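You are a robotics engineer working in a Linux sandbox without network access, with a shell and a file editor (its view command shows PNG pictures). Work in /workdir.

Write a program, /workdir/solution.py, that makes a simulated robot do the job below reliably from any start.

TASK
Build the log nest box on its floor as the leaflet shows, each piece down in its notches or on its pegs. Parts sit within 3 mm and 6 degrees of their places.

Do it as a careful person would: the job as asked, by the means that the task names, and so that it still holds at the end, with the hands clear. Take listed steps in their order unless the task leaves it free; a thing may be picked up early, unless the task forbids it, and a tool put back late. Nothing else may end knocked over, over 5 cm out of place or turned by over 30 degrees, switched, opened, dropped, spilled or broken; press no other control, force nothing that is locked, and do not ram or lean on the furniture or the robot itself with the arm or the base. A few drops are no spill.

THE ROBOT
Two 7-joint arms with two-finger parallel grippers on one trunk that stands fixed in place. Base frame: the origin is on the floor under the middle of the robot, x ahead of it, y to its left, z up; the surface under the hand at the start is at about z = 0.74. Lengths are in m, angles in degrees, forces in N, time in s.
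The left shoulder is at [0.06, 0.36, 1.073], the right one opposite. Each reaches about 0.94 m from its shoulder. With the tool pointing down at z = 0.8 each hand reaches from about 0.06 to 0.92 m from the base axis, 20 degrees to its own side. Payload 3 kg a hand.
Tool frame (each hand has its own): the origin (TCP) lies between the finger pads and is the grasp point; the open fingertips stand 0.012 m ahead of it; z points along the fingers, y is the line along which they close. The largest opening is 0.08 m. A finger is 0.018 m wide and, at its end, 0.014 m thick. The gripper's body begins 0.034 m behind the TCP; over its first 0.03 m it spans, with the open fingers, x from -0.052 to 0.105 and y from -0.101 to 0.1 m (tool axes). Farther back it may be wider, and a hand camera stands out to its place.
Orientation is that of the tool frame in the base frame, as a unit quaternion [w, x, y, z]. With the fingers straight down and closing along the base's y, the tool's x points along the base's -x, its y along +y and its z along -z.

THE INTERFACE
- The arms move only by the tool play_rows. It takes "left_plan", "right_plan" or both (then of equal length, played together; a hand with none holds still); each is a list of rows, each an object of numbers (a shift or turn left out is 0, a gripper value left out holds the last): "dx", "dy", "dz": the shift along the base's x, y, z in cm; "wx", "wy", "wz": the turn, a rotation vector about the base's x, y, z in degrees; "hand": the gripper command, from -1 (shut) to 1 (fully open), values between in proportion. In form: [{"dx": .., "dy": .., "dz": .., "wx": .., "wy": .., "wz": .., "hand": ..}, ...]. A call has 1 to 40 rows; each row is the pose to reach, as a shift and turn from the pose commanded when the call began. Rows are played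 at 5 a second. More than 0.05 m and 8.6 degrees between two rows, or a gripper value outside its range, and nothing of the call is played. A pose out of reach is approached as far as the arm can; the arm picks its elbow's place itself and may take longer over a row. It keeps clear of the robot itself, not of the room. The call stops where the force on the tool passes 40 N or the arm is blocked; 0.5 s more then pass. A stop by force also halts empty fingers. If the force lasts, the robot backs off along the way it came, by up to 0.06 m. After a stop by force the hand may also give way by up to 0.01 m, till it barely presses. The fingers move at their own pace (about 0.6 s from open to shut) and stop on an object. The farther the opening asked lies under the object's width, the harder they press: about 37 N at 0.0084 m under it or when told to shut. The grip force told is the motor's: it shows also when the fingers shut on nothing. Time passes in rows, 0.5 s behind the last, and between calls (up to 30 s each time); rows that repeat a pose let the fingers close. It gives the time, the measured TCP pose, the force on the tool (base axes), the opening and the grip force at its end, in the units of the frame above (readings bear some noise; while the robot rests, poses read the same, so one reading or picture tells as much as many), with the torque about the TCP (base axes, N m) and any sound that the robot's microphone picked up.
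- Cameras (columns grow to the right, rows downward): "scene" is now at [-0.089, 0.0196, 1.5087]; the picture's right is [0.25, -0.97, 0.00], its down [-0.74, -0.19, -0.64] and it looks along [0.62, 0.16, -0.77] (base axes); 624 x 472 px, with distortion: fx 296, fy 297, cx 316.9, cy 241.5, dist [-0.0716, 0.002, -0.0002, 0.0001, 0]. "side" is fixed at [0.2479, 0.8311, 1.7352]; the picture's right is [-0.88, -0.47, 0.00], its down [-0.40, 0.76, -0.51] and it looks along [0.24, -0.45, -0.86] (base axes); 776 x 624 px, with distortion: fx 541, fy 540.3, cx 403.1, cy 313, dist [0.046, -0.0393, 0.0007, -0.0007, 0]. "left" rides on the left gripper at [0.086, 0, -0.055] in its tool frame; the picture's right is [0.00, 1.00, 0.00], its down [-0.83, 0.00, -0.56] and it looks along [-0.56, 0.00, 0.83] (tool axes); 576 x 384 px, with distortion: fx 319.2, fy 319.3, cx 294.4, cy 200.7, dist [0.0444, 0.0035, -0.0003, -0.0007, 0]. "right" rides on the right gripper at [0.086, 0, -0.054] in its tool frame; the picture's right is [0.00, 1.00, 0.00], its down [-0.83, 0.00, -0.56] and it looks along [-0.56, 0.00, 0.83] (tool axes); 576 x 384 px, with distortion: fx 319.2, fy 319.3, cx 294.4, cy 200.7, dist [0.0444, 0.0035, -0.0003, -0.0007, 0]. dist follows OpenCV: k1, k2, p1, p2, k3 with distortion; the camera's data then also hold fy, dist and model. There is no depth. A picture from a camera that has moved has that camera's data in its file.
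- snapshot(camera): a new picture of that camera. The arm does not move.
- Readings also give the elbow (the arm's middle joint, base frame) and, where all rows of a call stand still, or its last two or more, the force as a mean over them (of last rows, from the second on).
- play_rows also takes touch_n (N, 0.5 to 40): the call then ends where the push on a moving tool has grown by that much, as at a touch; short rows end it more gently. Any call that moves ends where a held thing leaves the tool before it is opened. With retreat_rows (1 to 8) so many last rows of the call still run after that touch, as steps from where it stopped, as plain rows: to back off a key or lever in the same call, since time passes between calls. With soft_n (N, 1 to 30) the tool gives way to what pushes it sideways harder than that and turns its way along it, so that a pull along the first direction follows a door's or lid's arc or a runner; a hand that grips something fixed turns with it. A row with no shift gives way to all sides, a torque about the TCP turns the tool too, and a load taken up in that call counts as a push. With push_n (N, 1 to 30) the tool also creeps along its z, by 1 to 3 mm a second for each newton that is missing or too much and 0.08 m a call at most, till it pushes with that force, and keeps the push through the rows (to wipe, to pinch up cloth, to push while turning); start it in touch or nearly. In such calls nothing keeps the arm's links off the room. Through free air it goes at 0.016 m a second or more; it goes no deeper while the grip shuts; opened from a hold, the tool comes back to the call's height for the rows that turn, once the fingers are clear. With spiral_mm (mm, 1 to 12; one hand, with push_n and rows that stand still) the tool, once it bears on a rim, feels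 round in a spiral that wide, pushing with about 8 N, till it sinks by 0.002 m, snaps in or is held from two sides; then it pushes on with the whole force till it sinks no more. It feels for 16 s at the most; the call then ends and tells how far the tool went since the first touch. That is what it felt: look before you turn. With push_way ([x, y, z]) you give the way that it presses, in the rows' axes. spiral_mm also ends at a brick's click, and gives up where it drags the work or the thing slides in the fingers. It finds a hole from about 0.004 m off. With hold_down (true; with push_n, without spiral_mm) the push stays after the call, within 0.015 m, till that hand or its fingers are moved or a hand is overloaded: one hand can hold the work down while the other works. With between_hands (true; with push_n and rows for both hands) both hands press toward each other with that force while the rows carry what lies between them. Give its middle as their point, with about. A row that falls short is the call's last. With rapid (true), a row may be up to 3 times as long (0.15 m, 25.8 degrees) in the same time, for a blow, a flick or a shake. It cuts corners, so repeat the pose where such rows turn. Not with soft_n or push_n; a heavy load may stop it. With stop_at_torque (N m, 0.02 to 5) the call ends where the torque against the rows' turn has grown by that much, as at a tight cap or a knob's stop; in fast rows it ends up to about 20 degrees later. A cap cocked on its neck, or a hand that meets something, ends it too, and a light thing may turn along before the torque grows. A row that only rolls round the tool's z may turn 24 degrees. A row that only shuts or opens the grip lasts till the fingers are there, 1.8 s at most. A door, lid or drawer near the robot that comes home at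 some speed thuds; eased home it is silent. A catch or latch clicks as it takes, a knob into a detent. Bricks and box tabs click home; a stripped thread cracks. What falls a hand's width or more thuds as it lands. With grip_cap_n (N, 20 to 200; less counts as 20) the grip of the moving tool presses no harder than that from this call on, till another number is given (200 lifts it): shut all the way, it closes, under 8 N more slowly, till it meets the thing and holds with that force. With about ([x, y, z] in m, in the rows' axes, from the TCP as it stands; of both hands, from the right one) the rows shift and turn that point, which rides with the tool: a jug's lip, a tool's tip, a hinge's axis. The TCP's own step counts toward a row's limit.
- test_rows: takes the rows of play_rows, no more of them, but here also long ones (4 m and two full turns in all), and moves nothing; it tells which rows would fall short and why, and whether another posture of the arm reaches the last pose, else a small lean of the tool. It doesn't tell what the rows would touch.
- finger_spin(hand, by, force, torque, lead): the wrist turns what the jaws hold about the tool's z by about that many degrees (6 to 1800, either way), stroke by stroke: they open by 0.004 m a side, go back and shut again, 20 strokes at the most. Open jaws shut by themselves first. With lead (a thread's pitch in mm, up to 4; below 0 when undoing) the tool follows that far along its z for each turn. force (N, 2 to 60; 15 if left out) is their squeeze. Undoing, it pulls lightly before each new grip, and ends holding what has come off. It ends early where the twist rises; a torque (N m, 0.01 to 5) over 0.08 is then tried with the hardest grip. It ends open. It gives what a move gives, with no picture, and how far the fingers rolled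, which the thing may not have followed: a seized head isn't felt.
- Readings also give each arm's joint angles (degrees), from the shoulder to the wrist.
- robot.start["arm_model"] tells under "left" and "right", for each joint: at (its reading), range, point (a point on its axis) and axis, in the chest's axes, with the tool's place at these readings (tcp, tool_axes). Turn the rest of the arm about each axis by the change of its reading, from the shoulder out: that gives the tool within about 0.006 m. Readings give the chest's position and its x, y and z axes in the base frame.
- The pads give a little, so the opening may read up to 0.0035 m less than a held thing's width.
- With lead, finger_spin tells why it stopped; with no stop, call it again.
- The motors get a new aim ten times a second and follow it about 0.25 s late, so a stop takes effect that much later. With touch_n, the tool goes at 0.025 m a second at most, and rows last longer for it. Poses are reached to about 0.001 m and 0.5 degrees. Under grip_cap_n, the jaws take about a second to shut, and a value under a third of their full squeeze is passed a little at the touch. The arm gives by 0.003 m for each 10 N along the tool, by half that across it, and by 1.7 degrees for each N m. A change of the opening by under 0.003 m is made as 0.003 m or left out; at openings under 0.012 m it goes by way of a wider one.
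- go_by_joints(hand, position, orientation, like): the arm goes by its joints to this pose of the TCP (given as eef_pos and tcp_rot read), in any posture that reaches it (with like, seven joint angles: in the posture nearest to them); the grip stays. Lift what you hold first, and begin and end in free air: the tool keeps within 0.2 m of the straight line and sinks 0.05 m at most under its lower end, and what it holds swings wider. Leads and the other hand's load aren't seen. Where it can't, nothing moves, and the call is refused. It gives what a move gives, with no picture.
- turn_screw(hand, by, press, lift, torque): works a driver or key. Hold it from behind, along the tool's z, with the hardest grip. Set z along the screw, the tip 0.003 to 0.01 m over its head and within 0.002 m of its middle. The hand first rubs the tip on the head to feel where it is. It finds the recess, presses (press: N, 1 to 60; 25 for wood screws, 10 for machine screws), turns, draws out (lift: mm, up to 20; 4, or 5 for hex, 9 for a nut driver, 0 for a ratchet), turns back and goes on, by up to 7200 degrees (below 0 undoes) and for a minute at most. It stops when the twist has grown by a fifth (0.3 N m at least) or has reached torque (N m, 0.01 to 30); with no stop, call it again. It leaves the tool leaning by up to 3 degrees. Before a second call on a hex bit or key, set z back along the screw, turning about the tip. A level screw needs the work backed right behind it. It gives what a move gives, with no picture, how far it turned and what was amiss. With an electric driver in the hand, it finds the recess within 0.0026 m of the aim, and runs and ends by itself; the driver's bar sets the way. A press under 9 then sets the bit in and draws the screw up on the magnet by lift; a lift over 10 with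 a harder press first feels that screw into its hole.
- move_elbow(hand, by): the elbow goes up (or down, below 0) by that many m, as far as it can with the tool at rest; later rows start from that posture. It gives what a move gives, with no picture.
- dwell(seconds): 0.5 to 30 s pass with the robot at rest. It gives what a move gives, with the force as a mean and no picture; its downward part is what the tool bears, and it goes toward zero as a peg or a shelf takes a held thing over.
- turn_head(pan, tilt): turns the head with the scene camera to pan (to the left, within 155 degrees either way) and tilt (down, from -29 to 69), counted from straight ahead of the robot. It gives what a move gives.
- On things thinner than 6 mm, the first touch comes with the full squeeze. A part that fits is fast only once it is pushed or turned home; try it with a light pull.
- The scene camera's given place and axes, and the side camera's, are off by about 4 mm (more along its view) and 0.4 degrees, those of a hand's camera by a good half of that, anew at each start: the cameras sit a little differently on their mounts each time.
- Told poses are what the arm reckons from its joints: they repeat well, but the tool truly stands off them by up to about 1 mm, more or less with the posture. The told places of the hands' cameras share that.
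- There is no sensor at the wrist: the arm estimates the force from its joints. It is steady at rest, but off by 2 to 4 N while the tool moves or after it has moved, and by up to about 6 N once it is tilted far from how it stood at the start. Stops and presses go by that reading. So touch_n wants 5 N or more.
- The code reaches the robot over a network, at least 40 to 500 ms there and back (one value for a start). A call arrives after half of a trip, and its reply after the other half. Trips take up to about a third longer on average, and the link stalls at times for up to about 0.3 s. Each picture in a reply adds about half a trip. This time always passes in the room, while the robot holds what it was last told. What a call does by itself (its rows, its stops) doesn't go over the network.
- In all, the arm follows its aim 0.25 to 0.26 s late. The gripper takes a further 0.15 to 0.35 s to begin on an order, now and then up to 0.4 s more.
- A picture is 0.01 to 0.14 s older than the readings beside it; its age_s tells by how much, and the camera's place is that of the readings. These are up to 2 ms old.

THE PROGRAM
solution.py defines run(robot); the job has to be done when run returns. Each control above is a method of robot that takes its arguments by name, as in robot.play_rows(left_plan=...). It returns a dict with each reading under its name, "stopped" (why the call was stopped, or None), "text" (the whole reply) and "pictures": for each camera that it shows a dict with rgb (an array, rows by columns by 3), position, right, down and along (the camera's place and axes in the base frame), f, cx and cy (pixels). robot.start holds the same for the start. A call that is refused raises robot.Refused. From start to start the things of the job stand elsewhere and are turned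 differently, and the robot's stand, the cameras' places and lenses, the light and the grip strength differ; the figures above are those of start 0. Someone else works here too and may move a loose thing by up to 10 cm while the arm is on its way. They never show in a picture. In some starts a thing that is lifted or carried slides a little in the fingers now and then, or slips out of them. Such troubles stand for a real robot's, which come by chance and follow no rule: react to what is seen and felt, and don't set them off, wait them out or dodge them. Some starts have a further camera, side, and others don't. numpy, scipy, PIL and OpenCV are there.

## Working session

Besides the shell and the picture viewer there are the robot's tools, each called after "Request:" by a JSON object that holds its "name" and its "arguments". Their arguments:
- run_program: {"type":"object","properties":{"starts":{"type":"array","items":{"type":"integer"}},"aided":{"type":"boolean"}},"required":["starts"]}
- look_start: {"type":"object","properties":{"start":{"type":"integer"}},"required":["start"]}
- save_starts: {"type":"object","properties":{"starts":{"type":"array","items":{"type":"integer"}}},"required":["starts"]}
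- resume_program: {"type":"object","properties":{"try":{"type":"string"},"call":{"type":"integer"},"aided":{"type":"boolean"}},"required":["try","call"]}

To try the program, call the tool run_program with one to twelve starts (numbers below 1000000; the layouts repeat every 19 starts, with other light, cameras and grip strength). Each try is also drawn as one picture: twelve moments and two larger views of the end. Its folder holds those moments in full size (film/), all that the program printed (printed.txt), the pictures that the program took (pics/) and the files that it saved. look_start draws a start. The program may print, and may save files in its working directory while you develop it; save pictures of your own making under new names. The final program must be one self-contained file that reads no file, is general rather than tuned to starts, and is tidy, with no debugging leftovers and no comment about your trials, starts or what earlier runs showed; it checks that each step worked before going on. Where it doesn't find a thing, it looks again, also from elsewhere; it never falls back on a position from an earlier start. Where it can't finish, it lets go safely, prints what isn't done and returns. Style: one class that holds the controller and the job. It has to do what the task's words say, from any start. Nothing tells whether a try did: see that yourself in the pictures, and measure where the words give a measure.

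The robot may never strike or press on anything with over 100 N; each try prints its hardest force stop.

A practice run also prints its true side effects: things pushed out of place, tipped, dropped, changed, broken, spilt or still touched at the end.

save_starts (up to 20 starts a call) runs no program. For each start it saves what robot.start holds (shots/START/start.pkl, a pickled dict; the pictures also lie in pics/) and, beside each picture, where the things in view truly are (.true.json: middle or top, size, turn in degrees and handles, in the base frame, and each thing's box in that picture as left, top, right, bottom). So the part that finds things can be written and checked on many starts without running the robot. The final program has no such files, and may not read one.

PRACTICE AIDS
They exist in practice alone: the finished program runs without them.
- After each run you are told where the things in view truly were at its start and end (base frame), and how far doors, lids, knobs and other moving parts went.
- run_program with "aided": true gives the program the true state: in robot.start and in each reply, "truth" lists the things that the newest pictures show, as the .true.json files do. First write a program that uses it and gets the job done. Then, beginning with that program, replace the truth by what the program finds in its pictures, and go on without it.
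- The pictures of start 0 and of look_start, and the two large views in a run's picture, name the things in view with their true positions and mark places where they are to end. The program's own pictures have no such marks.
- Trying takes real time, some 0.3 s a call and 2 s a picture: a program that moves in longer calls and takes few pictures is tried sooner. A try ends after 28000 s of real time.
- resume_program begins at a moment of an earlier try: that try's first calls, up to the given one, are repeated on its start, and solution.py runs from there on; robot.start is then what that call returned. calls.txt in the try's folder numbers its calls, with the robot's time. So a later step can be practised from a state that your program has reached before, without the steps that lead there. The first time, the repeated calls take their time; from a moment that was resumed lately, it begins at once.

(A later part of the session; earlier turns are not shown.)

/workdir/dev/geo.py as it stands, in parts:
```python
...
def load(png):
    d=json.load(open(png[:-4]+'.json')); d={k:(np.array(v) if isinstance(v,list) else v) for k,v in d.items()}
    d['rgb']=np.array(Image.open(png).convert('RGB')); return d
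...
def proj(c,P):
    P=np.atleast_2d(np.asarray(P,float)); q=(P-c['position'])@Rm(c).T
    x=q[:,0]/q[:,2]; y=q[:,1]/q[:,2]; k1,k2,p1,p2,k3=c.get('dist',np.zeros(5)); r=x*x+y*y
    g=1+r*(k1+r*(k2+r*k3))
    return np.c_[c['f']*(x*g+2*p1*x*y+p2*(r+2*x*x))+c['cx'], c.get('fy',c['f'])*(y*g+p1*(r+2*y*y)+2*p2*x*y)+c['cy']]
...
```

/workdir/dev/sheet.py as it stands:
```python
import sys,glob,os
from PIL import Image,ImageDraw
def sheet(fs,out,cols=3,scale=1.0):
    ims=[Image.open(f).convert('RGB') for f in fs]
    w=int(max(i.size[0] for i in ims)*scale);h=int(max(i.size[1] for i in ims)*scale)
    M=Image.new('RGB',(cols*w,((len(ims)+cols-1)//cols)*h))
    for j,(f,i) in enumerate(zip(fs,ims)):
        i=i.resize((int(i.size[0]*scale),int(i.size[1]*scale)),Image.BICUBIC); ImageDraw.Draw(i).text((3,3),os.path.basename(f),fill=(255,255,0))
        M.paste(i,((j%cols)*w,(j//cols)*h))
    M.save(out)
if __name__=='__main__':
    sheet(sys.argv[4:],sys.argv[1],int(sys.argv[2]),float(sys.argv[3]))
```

Request:
{"name": "run_program", "arguments": {"starts": [0], "aided": true}}

```text
start 0: the program ran to its end; ended at 80 s after 58 calls; force stops 0; side effects: none; picture: runs/006_start0/film.png
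truly, at the start (base frame, m): nest box floor middle [0.543, 0.223, 0.755], turned -179.0 degrees; long notched log middle [0.367, 0.389, 0.751], turned -95.0 degrees; long notched log middle [0.431, 0.433, 0.751], turned -92.0 degrees; short notched log middle [0.413, 0.009, 0.751], turned 53.0 degrees; short notched log middle [0.758, -0.043, 0.751], turned -83.0 degrees; long notched log middle [0.482, 0.431, 0.751], turned -84.0 degrees; long notched log middle [0.538, 0.451, 0.751], turned -87.0 degrees; short notched log middle [0.5, 0.0, 0.751], turned 93.0 degrees; short notched log middle [0.562, -0.006, 0.751], turned -94.0 degrees; long notched log middle [0.585, 0.435, 0.751], turned -90.0 degrees; long notched log middle [0.636, 0.469, 0.751], turned 81.0 degrees; short notched log middle [0.513, -0.269, 0.751], turned -1.0 degrees; short notched log middle [0.621, 0.003, 0.751], turned -98.0 degrees; long notched log middle [0.685, 0.435, 0.751], turned -90.0 degrees; long notched log middle [0.767, 0.409, 0.751], turned 116.0 degrees; holed gable middle [0.468, -0.116, 0.771], turned -88.0 degrees
truly, at the end (base frame, m): nest box floor middle [0.543, 0.223, 0.755], turned -179.0 degrees; long notched log middle [0.367, 0.388, 0.751], turned -95.0 degrees; long notched log middle [0.431, 0.433, 0.751], turned -92.0 degrees; short notched log middle [0.413, 0.009, 0.751], turned 53.0 degrees; short notched log middle [0.758, -0.043, 0.751], turned -83.0 degrees; long notched log middle [0.482, 0.431, 0.751], turned -84.0 degrees; long notched log middle [0.538, 0.451, 0.751], turned -87.0 degrees; short notched log middle [0.5, 0.0, 0.751], turned 93.0 degrees; short notched log middle [0.562, -0.006, 0.751], turned -94.0 degrees; long notched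 log middle [0.585, 0.435, 0.751], turned -90.0 degrees; long notched log middle [0.636, 0.469, 0.751], turned 81.0 degrees; short notched log middle [0.513, -0.269, 0.751], turned -1.0 degrees; short notched log middle [0.621, 0.003, 0.751], turned -98.0 degrees; long notched log middle [0.685, 0.435, 0.751], turned -90.0 degrees; long notched log middle [0.767, 0.409, 0.751], turned 116.0 degrees; holed gable middle [0.468, -0.116, 0.771], turned -88.0 degrees
-0.116  0.789] err mm [ 0.   0.  -0.3] rot [ 0.12 -0.23 -0.17] F [-2.7, -0.4, -0.2] w 0.036 []
right t=48.6 [ 0.468 -0.116  0.88 ] err mm [-0.7 -0.4  0. ] rot [ 0.12 -0.23 -0.17] F [-0.2, 0.6, -2.1] w 0.036 []
left t=50.2 [0.367  0.3885 0.87  ] err mm [-0.7  0.1 -0.2] rot [ 0.23 -0.25  0.06] F [0.2, 0.5, 1.0] w 0.0358 []
left t=51.9 [0.367  0.3885 0.7795] err mm [ 0.2 -0.2  0.5] rot [-0.16  0.01 -0.19] F [0.2, 0.5, 0.0] w 0.0358 []
left t=53.5 [0.367  0.3885 0.7545] err mm [ 0.2 -0.2  0. ] rot [ 0.    0.   -0.19] F [0.2, 0.3, 0.2] w 0.0358 []
left t=55.4 [0.367  0.3885 0.7545] err mm [ 0.3 -0.3  0.1] rot [ 0.    0.   -0.27] F [0.3, 0.2, 0.6] w 0.0213 []
grip 36.8
left t=57.2 [0.367  0.3885 0.85  ] err mm [ 0.2 -0.1  0.1] rot [ 0.01  0.16 -0.27] F [0.1, 0.4, -1.4] w 0.0213 []
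left t=58.2 [0.367  0.3885 0.86  ] err mm [ 0.1  0.1 -0.2] rot [ 0.01  0.16 -0.19] F [0.1, 0.2, -1.4] w 0.0213 []
left t=59.8 [0.367  0.3885 0.7745] err mm [-0.2  0.2  0. ] rot [ 0.    0.   -0.27] F [1.4, 0.1, -0.9] w 0.0213 []
left t=61.5 [0.367  0.3885 0.755 ] err mm [-0.6 -0.1  0.3] rot [ 0.    0.   -0.19] F [1.2, 0.5, -0.1] w 0.0213 []
left t=62.9 [0.367  0.3885 0.7545] err mm [-0.4 -0.2  0. ] rot [ 0.01  0.16 -0.19] F [1.5, 1.2, 1.6] w 0.0363 []
left t=64.8 [0.367  0.3885 0.88  ] err mm [-0.1  0.3  0.1] rot [ 0.16 -0.01 -0.19] F [0.3, -0.1, -0.3] w 0.0363 []
left t=67.1 [0.5087 0.69   0.87  ] err mm [-0.3 -0.3 -0.5] rot [-0.3   0.16 -0.19] F [-0.4, -0.9, 0.0] w 0.0363 []
left t=68.3 [0.5087 0.69   0.7845] err mm [ 0.1 -0.4  0.6] rot [-0.05 -0.1  -0.29] F [1.0, 1.0, 0.4] w 0.0363 []
left t=70.0 [0.5087 0.69   0.7595] err mm [-0.3 -0.1 -0.4] rot [-0.05 -0.1  -0.29] F [1.2, 1.2, 0.2] w 0.0363 []
left t=71.8 [0.5087 0.69   0.7595] err mm [-0.3  0.  -0.6] rot [-0.05 -0.1   0.23] F [1.3, 1.3, 0.7] w 0.0136 []
grip 37.2
left t=73.2 [0.5087 0.69   0.85  ] err mm [-0.2 -0.5 -0.4] rot [-0.1   0.05  0.23] F [1.7, 1.2, -1.3] w 0.0136 []
left t=74.3 [0.5087 0.69   0.86  ] err mm [-0.3 -0.4 -0.3] rot [-0.1   0.05  0.23] F [2.1, 0.4, -1.7] w 0.0136 []
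left t=75.4 [0.5087 0.69   0.7795] err mm [-0.2  0.2  0.4] rot [-0.11 -0.2   0.33] F [0.5, -1.5, -2.3] w 0.0136 []
left t=77.0 [0.5087 0.69   0.76  ] err mm [0.3 0.2 0.1] rot [-0.05 -0.1   0.23] F [-0.2, 0.4, 1.1] w 0.0136 []
left t=78.7 [0.5087 0.69   0.7595] err mm [0.3 0.1 0.4] rot [-0.05 -0.1   0.23] F [-0.1, 0.5, 2.0] w 0.0355 []
left t=79.9 [0.5087 0.69   0.88  ] err mm [ 0.2 -0.1 -0.2] rot [-0.05 -0.1   0.23] F [0.2, -0.4, -2.2] w 0.0355 []
```

```bash
cd /workdir; sed -n 1,7p runs/006_start0/printed.txt | cut -c1-140; grep -B1 grip runs/006_start0/printed.txt | cut -c1-140|head -6; python3 dev/sheet.py v/a.png 3 1 $(ls runs/006_start0/pics/*.png | grep -v 000_ | sort)
```

```text
right t=2.0 [ 0.7995 -0.151   0.87  ] err mm [ 0.1 -0.4  0.1] rot [-0.11  0.    0.  ] F [-2.6, -0.6, -0.6] w 0.0499 []
right t=3.4 [ 0.7995 -0.151   0.787 ] err mm [-0.6  0.5  0.3] rot [ 0.   -0.11  0.  ] F [-1.4, -0.1, -0.9] w 0.0499 []
right t=5.1 [ 0.7995 -0.151   0.762 ] err mm [0.1 0.  0.4] rot [ 0.   -0.23  0.  ] F [-0.7, 0.7, 0.3] w 0.0499 []
right t=6.9 [ 0.7995 -0.151   0.762 ] err mm [ 0.1 -0.2  0.3] rot [ 0.   -0.11  0.  ] F [-0.3, 0.5, 0.5] w 0.0197 []
grip 37.1
right t=8.2 [ 0.7995 -0.151   0.85  ] err mm [-0.5 -0.5  0.4] rot [ 0.   -0.23  0.  ] F [-1.0, 0.0, -0.1] w 0.0197 []
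right t=10.7 [ 0.5  -0.05  1.  ] err mm [-0.5 -0.5  0.5] rot [ 0.   -0.11  0.  ] F [1.8, -0.2, -2.0] w 0.0197 []
right t=6.9 [ 0.7995 -0.151   0.762 ] err mm [ 0.1 -0.2  0.3] rot [ 0.   -0.11  0.  ] F [-0.3, 0.5, 0.5] w 0.0197 []
grip 37.1
--
right t=40.7 [ 0.468 -0.116  0.789] err mm [-0.2 -0.2 -0.5] rot [ 0.12 -0.23 -0.17] F [-1.5, 0.6, 1.2] w 0.0221 []
grip 37.1
--
```

View /workdir/v/a.png

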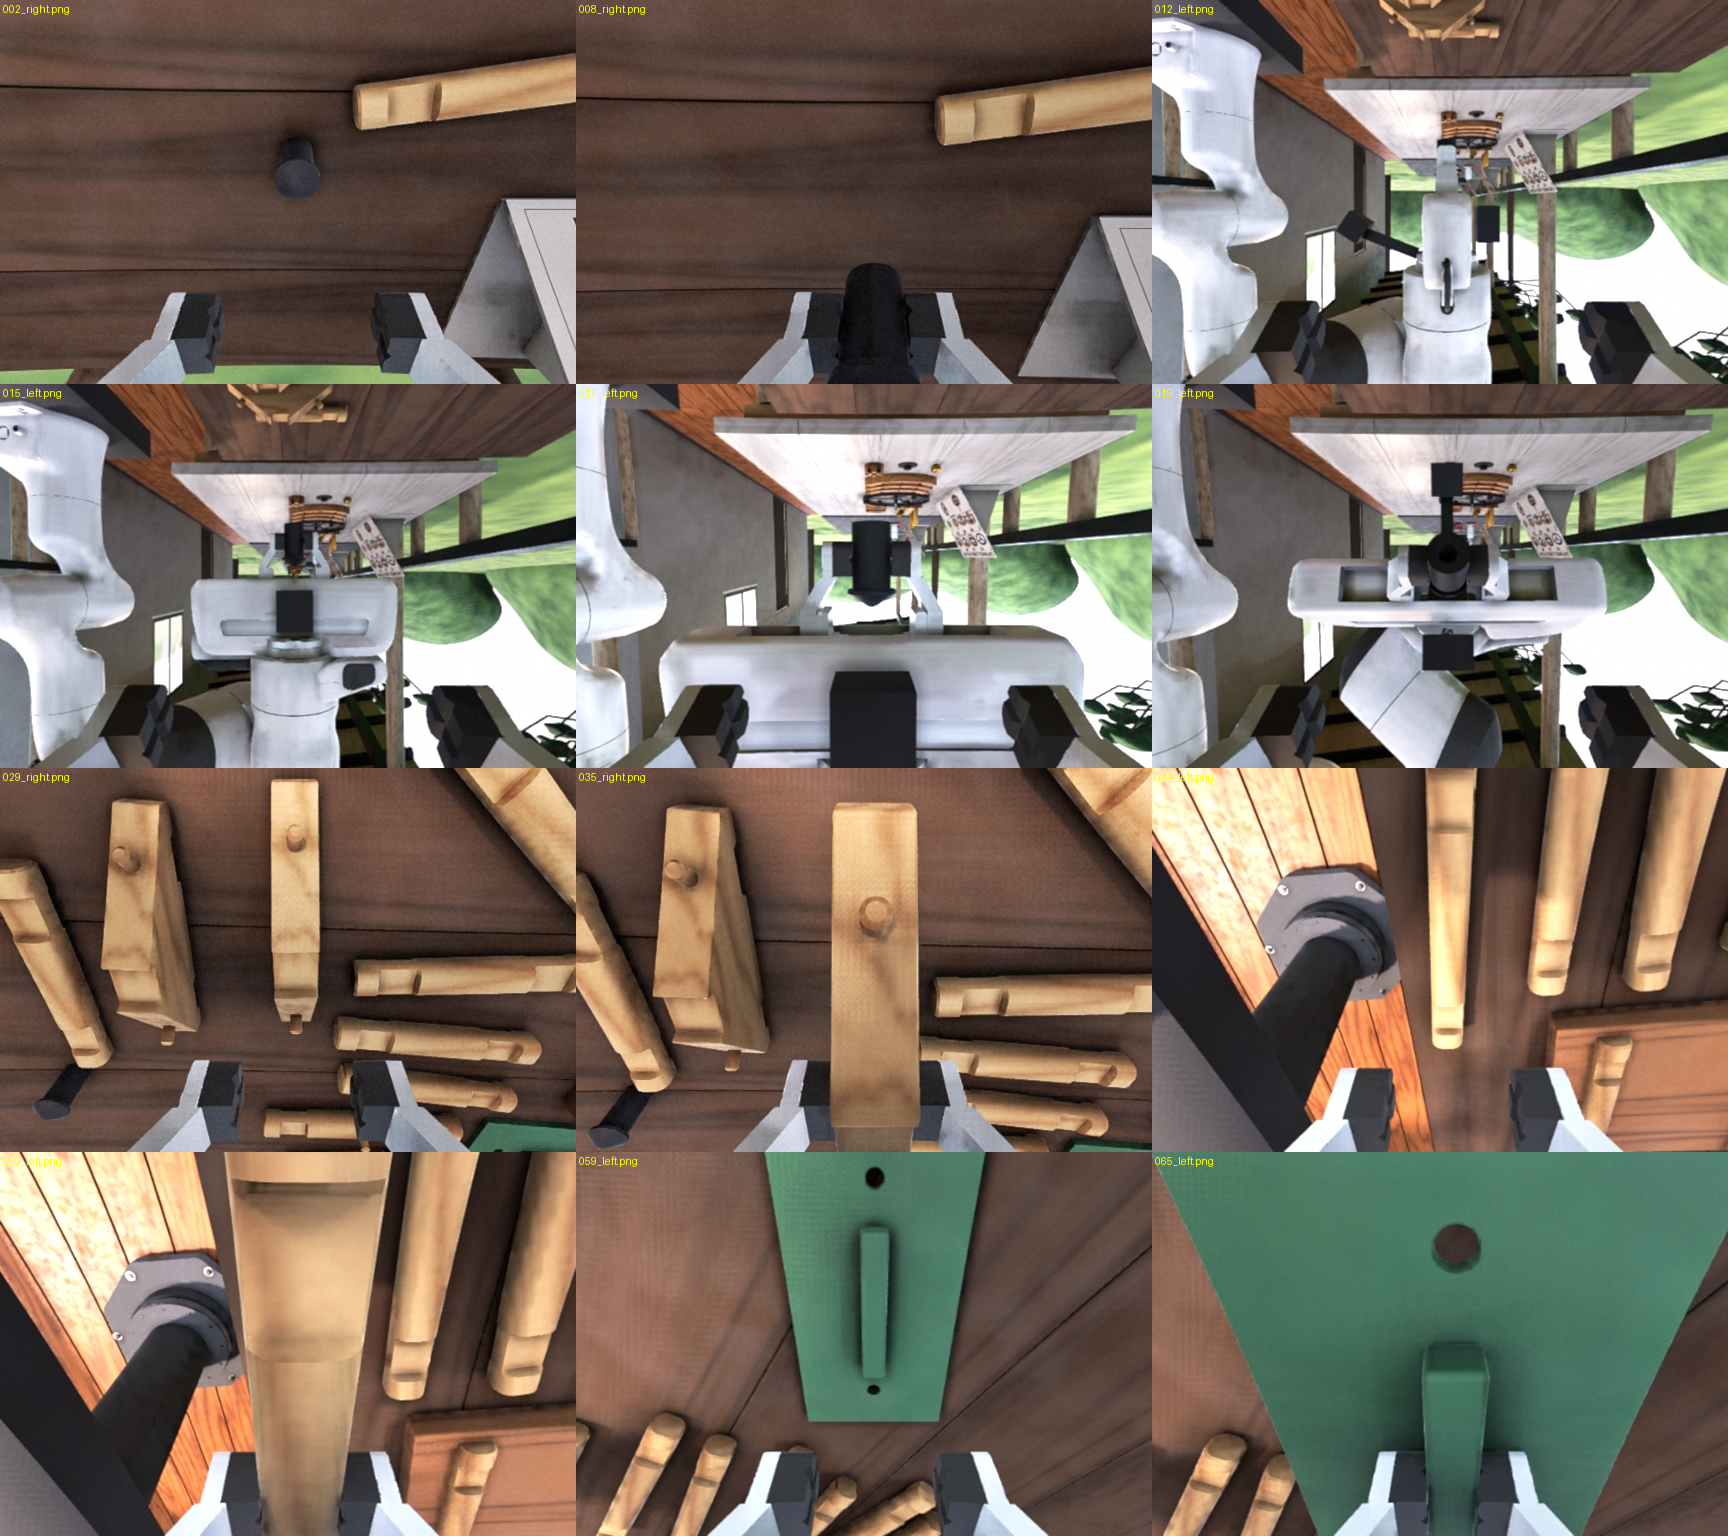

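```bash
cd /workdir; python3 - <<'E'
import sys; sys.path.insert(0,'dev')
from geo import *
p='runs/006_start0/pics/'
def rect(f,o,ax,ay,xr,yr,k=3):
    c=load(p+f); xs=np.arange(xr[0],xr[1],1/k); ys=np.arange(yr[0],yr[1],1/k); X,Y=np.meshgrid(xs,ys)
    P=np.array(o)+X.reshape(-1,1)*np.array(ax)/1e3+Y.reshape(-1,1)*np.array(ay)/1e3
    u=proj(c,P).reshape(*X.shape,2).astype(np.float32); im=cv2.remap(c['rgb'],u[...,0],u[...,1],cv2.INTER_CUBIC)
    im=(255*(im/255.)**0.7).astype(np.uint8)
    for x in range(-200,201,20):
        if xr[0]<x<xr[1]: cv2.putText(im,str(x),(int((x-xr[0])*k)-8,14),0,.4,(255,0,0)); im[::6,int((x-xr[0])*k)]=(255,0,0)
    for y in range(-300,201,20):
        if yr[0]<y<yr[1]: cv2.putText(im,str(y),(0,int((y-yr[0])*k)),0,.4,(255,0,0)); im[int((y-yr[0])*k),::6]=(255,0,0)
    return im
a=rect('012_left.png',[0.5,-0.05,1.0],[-1,0,0],[0,0,-1],(-90,130),(-200,40),4)
b=rect('015_left.png',[0.5,-0.05,1.0],[-1,0,0],[0,0,-1],(-130,130),(-200,40),4)
c=cv2.resize(load(p+'019_left.png')['rgb'][135:225,240:355],None,fx=6,fy=6,interpolation=cv2.INTER_CUBIC); c=(255*(c/255.)**0.5).astype(np.uint8)
d=cv2.resize(load(p+'017_left.png')['rgb'][125:255,200:390],None,fx=4,fy=4,interpolation=cv2.INTER_CUBIC); d=(255*(d/255.)**0.6).astype(np.uint8)
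M=np.zeros((1500,1920,3),np.uint8); M[:960]=np.hstack([a,b]); M[960:,:690]=c; M[960:1480,700:1460]=d
Image.fromarray(M).save('v/a.png')
E
```

```text
(no output)
```

View /workdir/v/a.png

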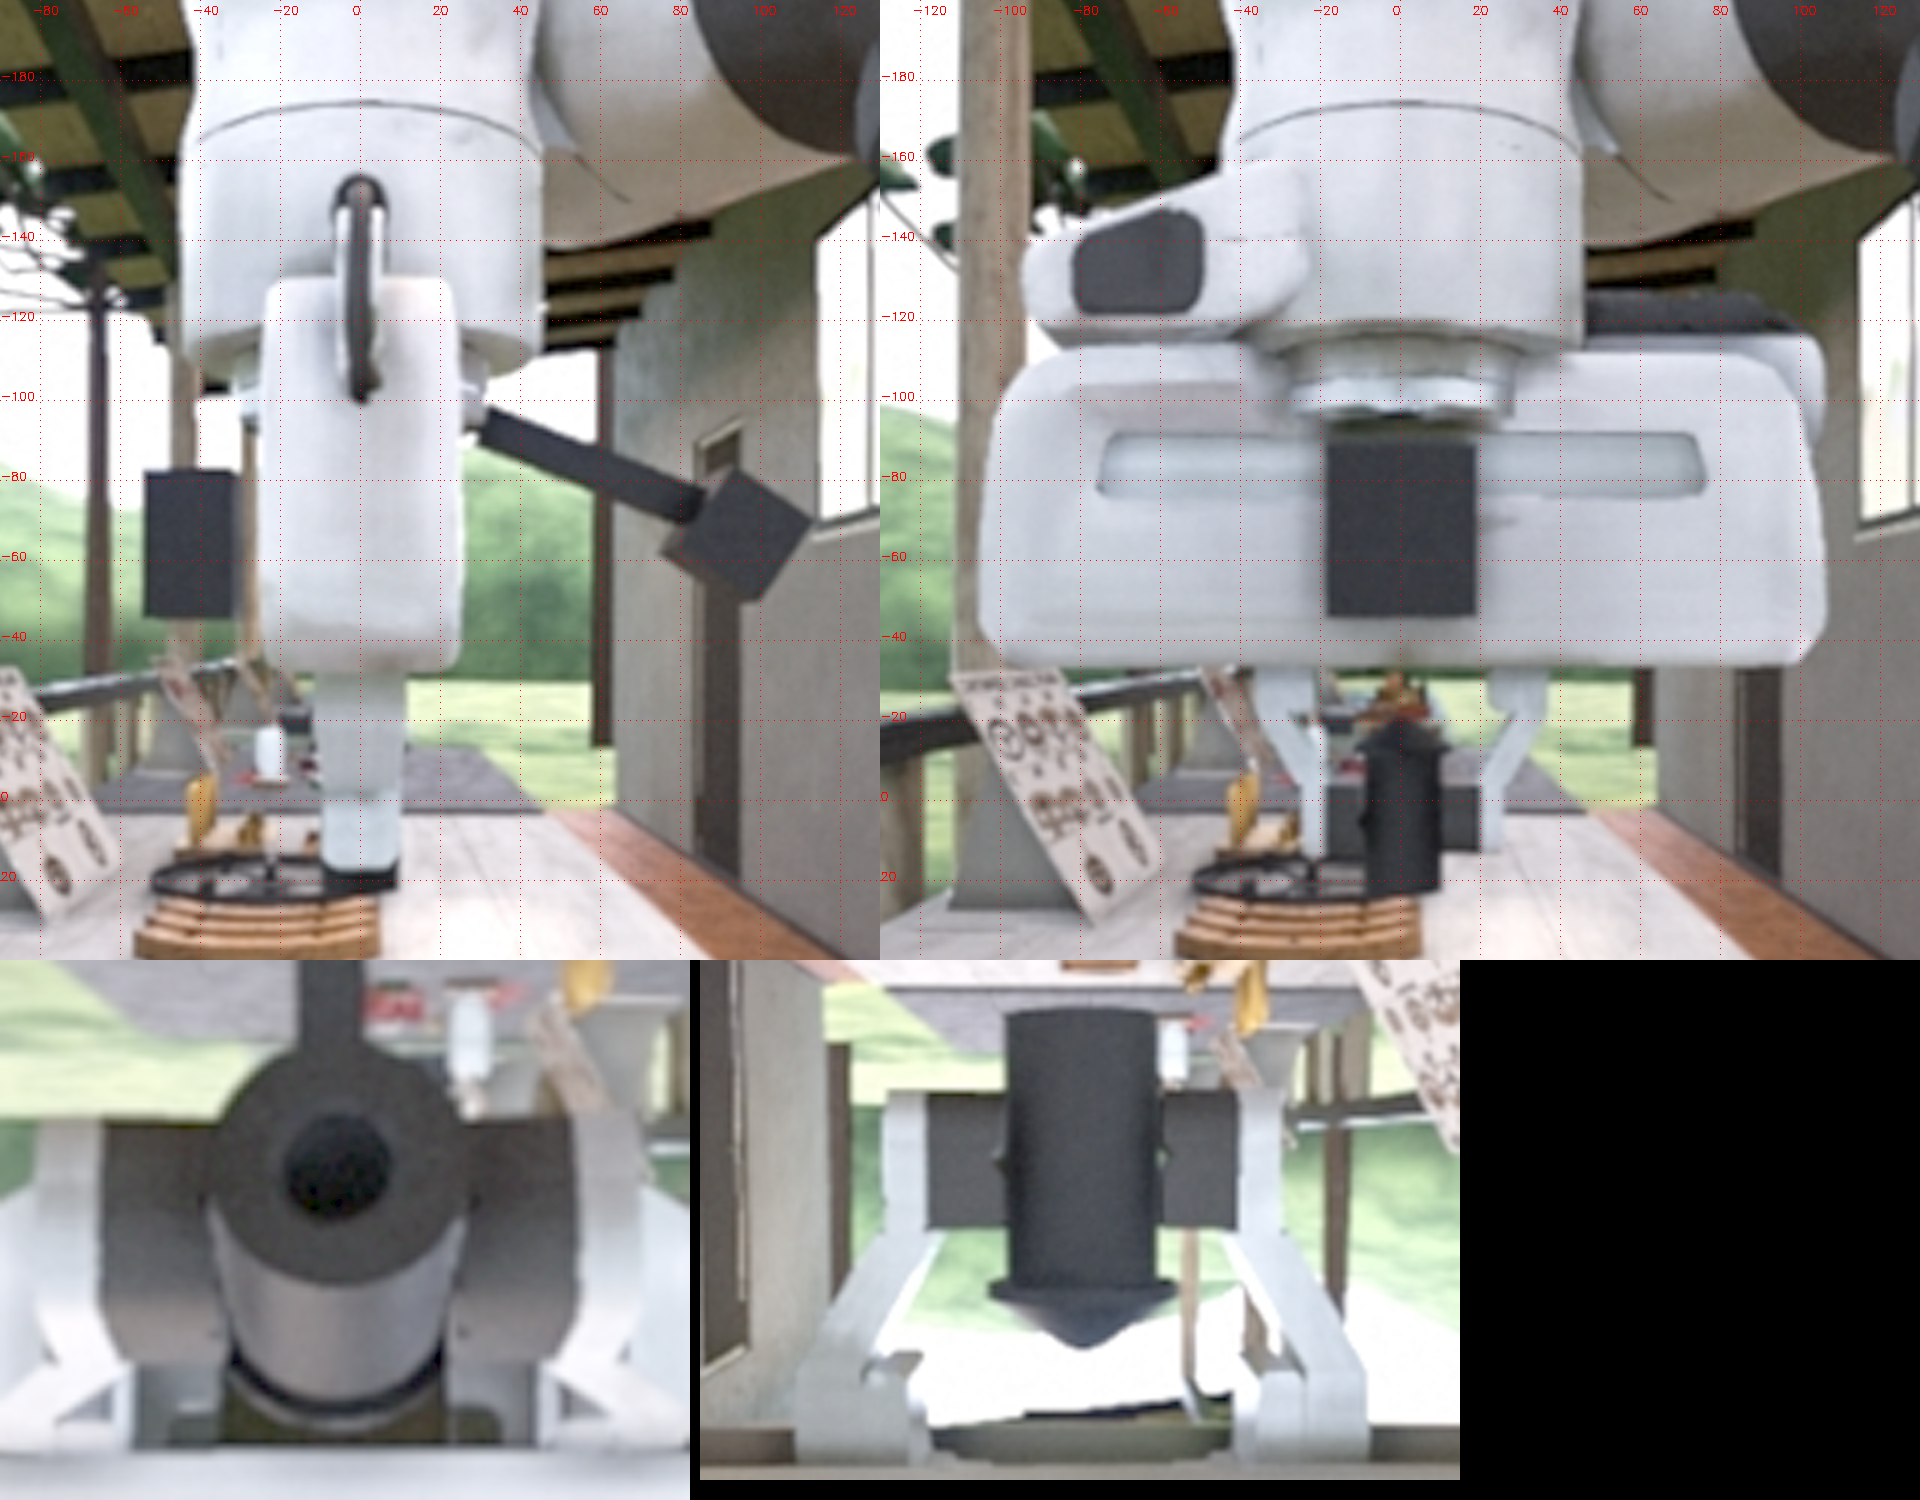

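```bash
cd /workdir; python3 - <<'E'
import sys,glob; sys.path.insert(0,'dev')
from geo import *
rows=[]
for s,k in ((0,0),(1,2),(3,1),(4,4),(7,3),(8,3),(9,1)):
    f=sorted(f for f in glob.glob(f'runs/005_start{s}/pics/*.png') if '000_' not in f)[k]
    im=load(f)['rgb']; L=np.log(cv2.GaussianBlur(im.astype(np.float32),(0,0),1.0)+8)
    F=np.dstack([L[...,1],L[...,0]-L[...,1],L[...,2]-L[...,1]])
    ok=F[...,0]<np.percentile(F[...,0],60); ref=np.median(F[ok],0); print(s,f[-14:],ref.round(2))
    F-=ref
    cm=lambda x,r: cv2.applyColorMap(np.clip(128+x/r*128,0,255).astype(np.uint8),cv2.COLORMAP_JET)[...,::-1]
    rows.append(np.hstack([im,cm(F[...,0],1.5),cm(F[...,1],0.4),cm(F[...,2],0.4)]))
Image.fromarray(np.vstack(rows)).resize((1500,1750)).save('v/a.png')
E
```

```text
0 s/002_left.png [ 4.55  0.26 -0.14]
1 s/006_left.png [ 4.3  0.2 -0.1]
3 /003_right.png [ 4.39  0.24 -0.16]
4 s/009_left.png [ 4.2   0.29 -0.15]
7 /006_right.png [ 4.48  0.28 -0.18]
8 /007_right.png [ 4.28  0.19 -0.09]
9 /003_right.png [ 4.21  0.25 -0.15]
```

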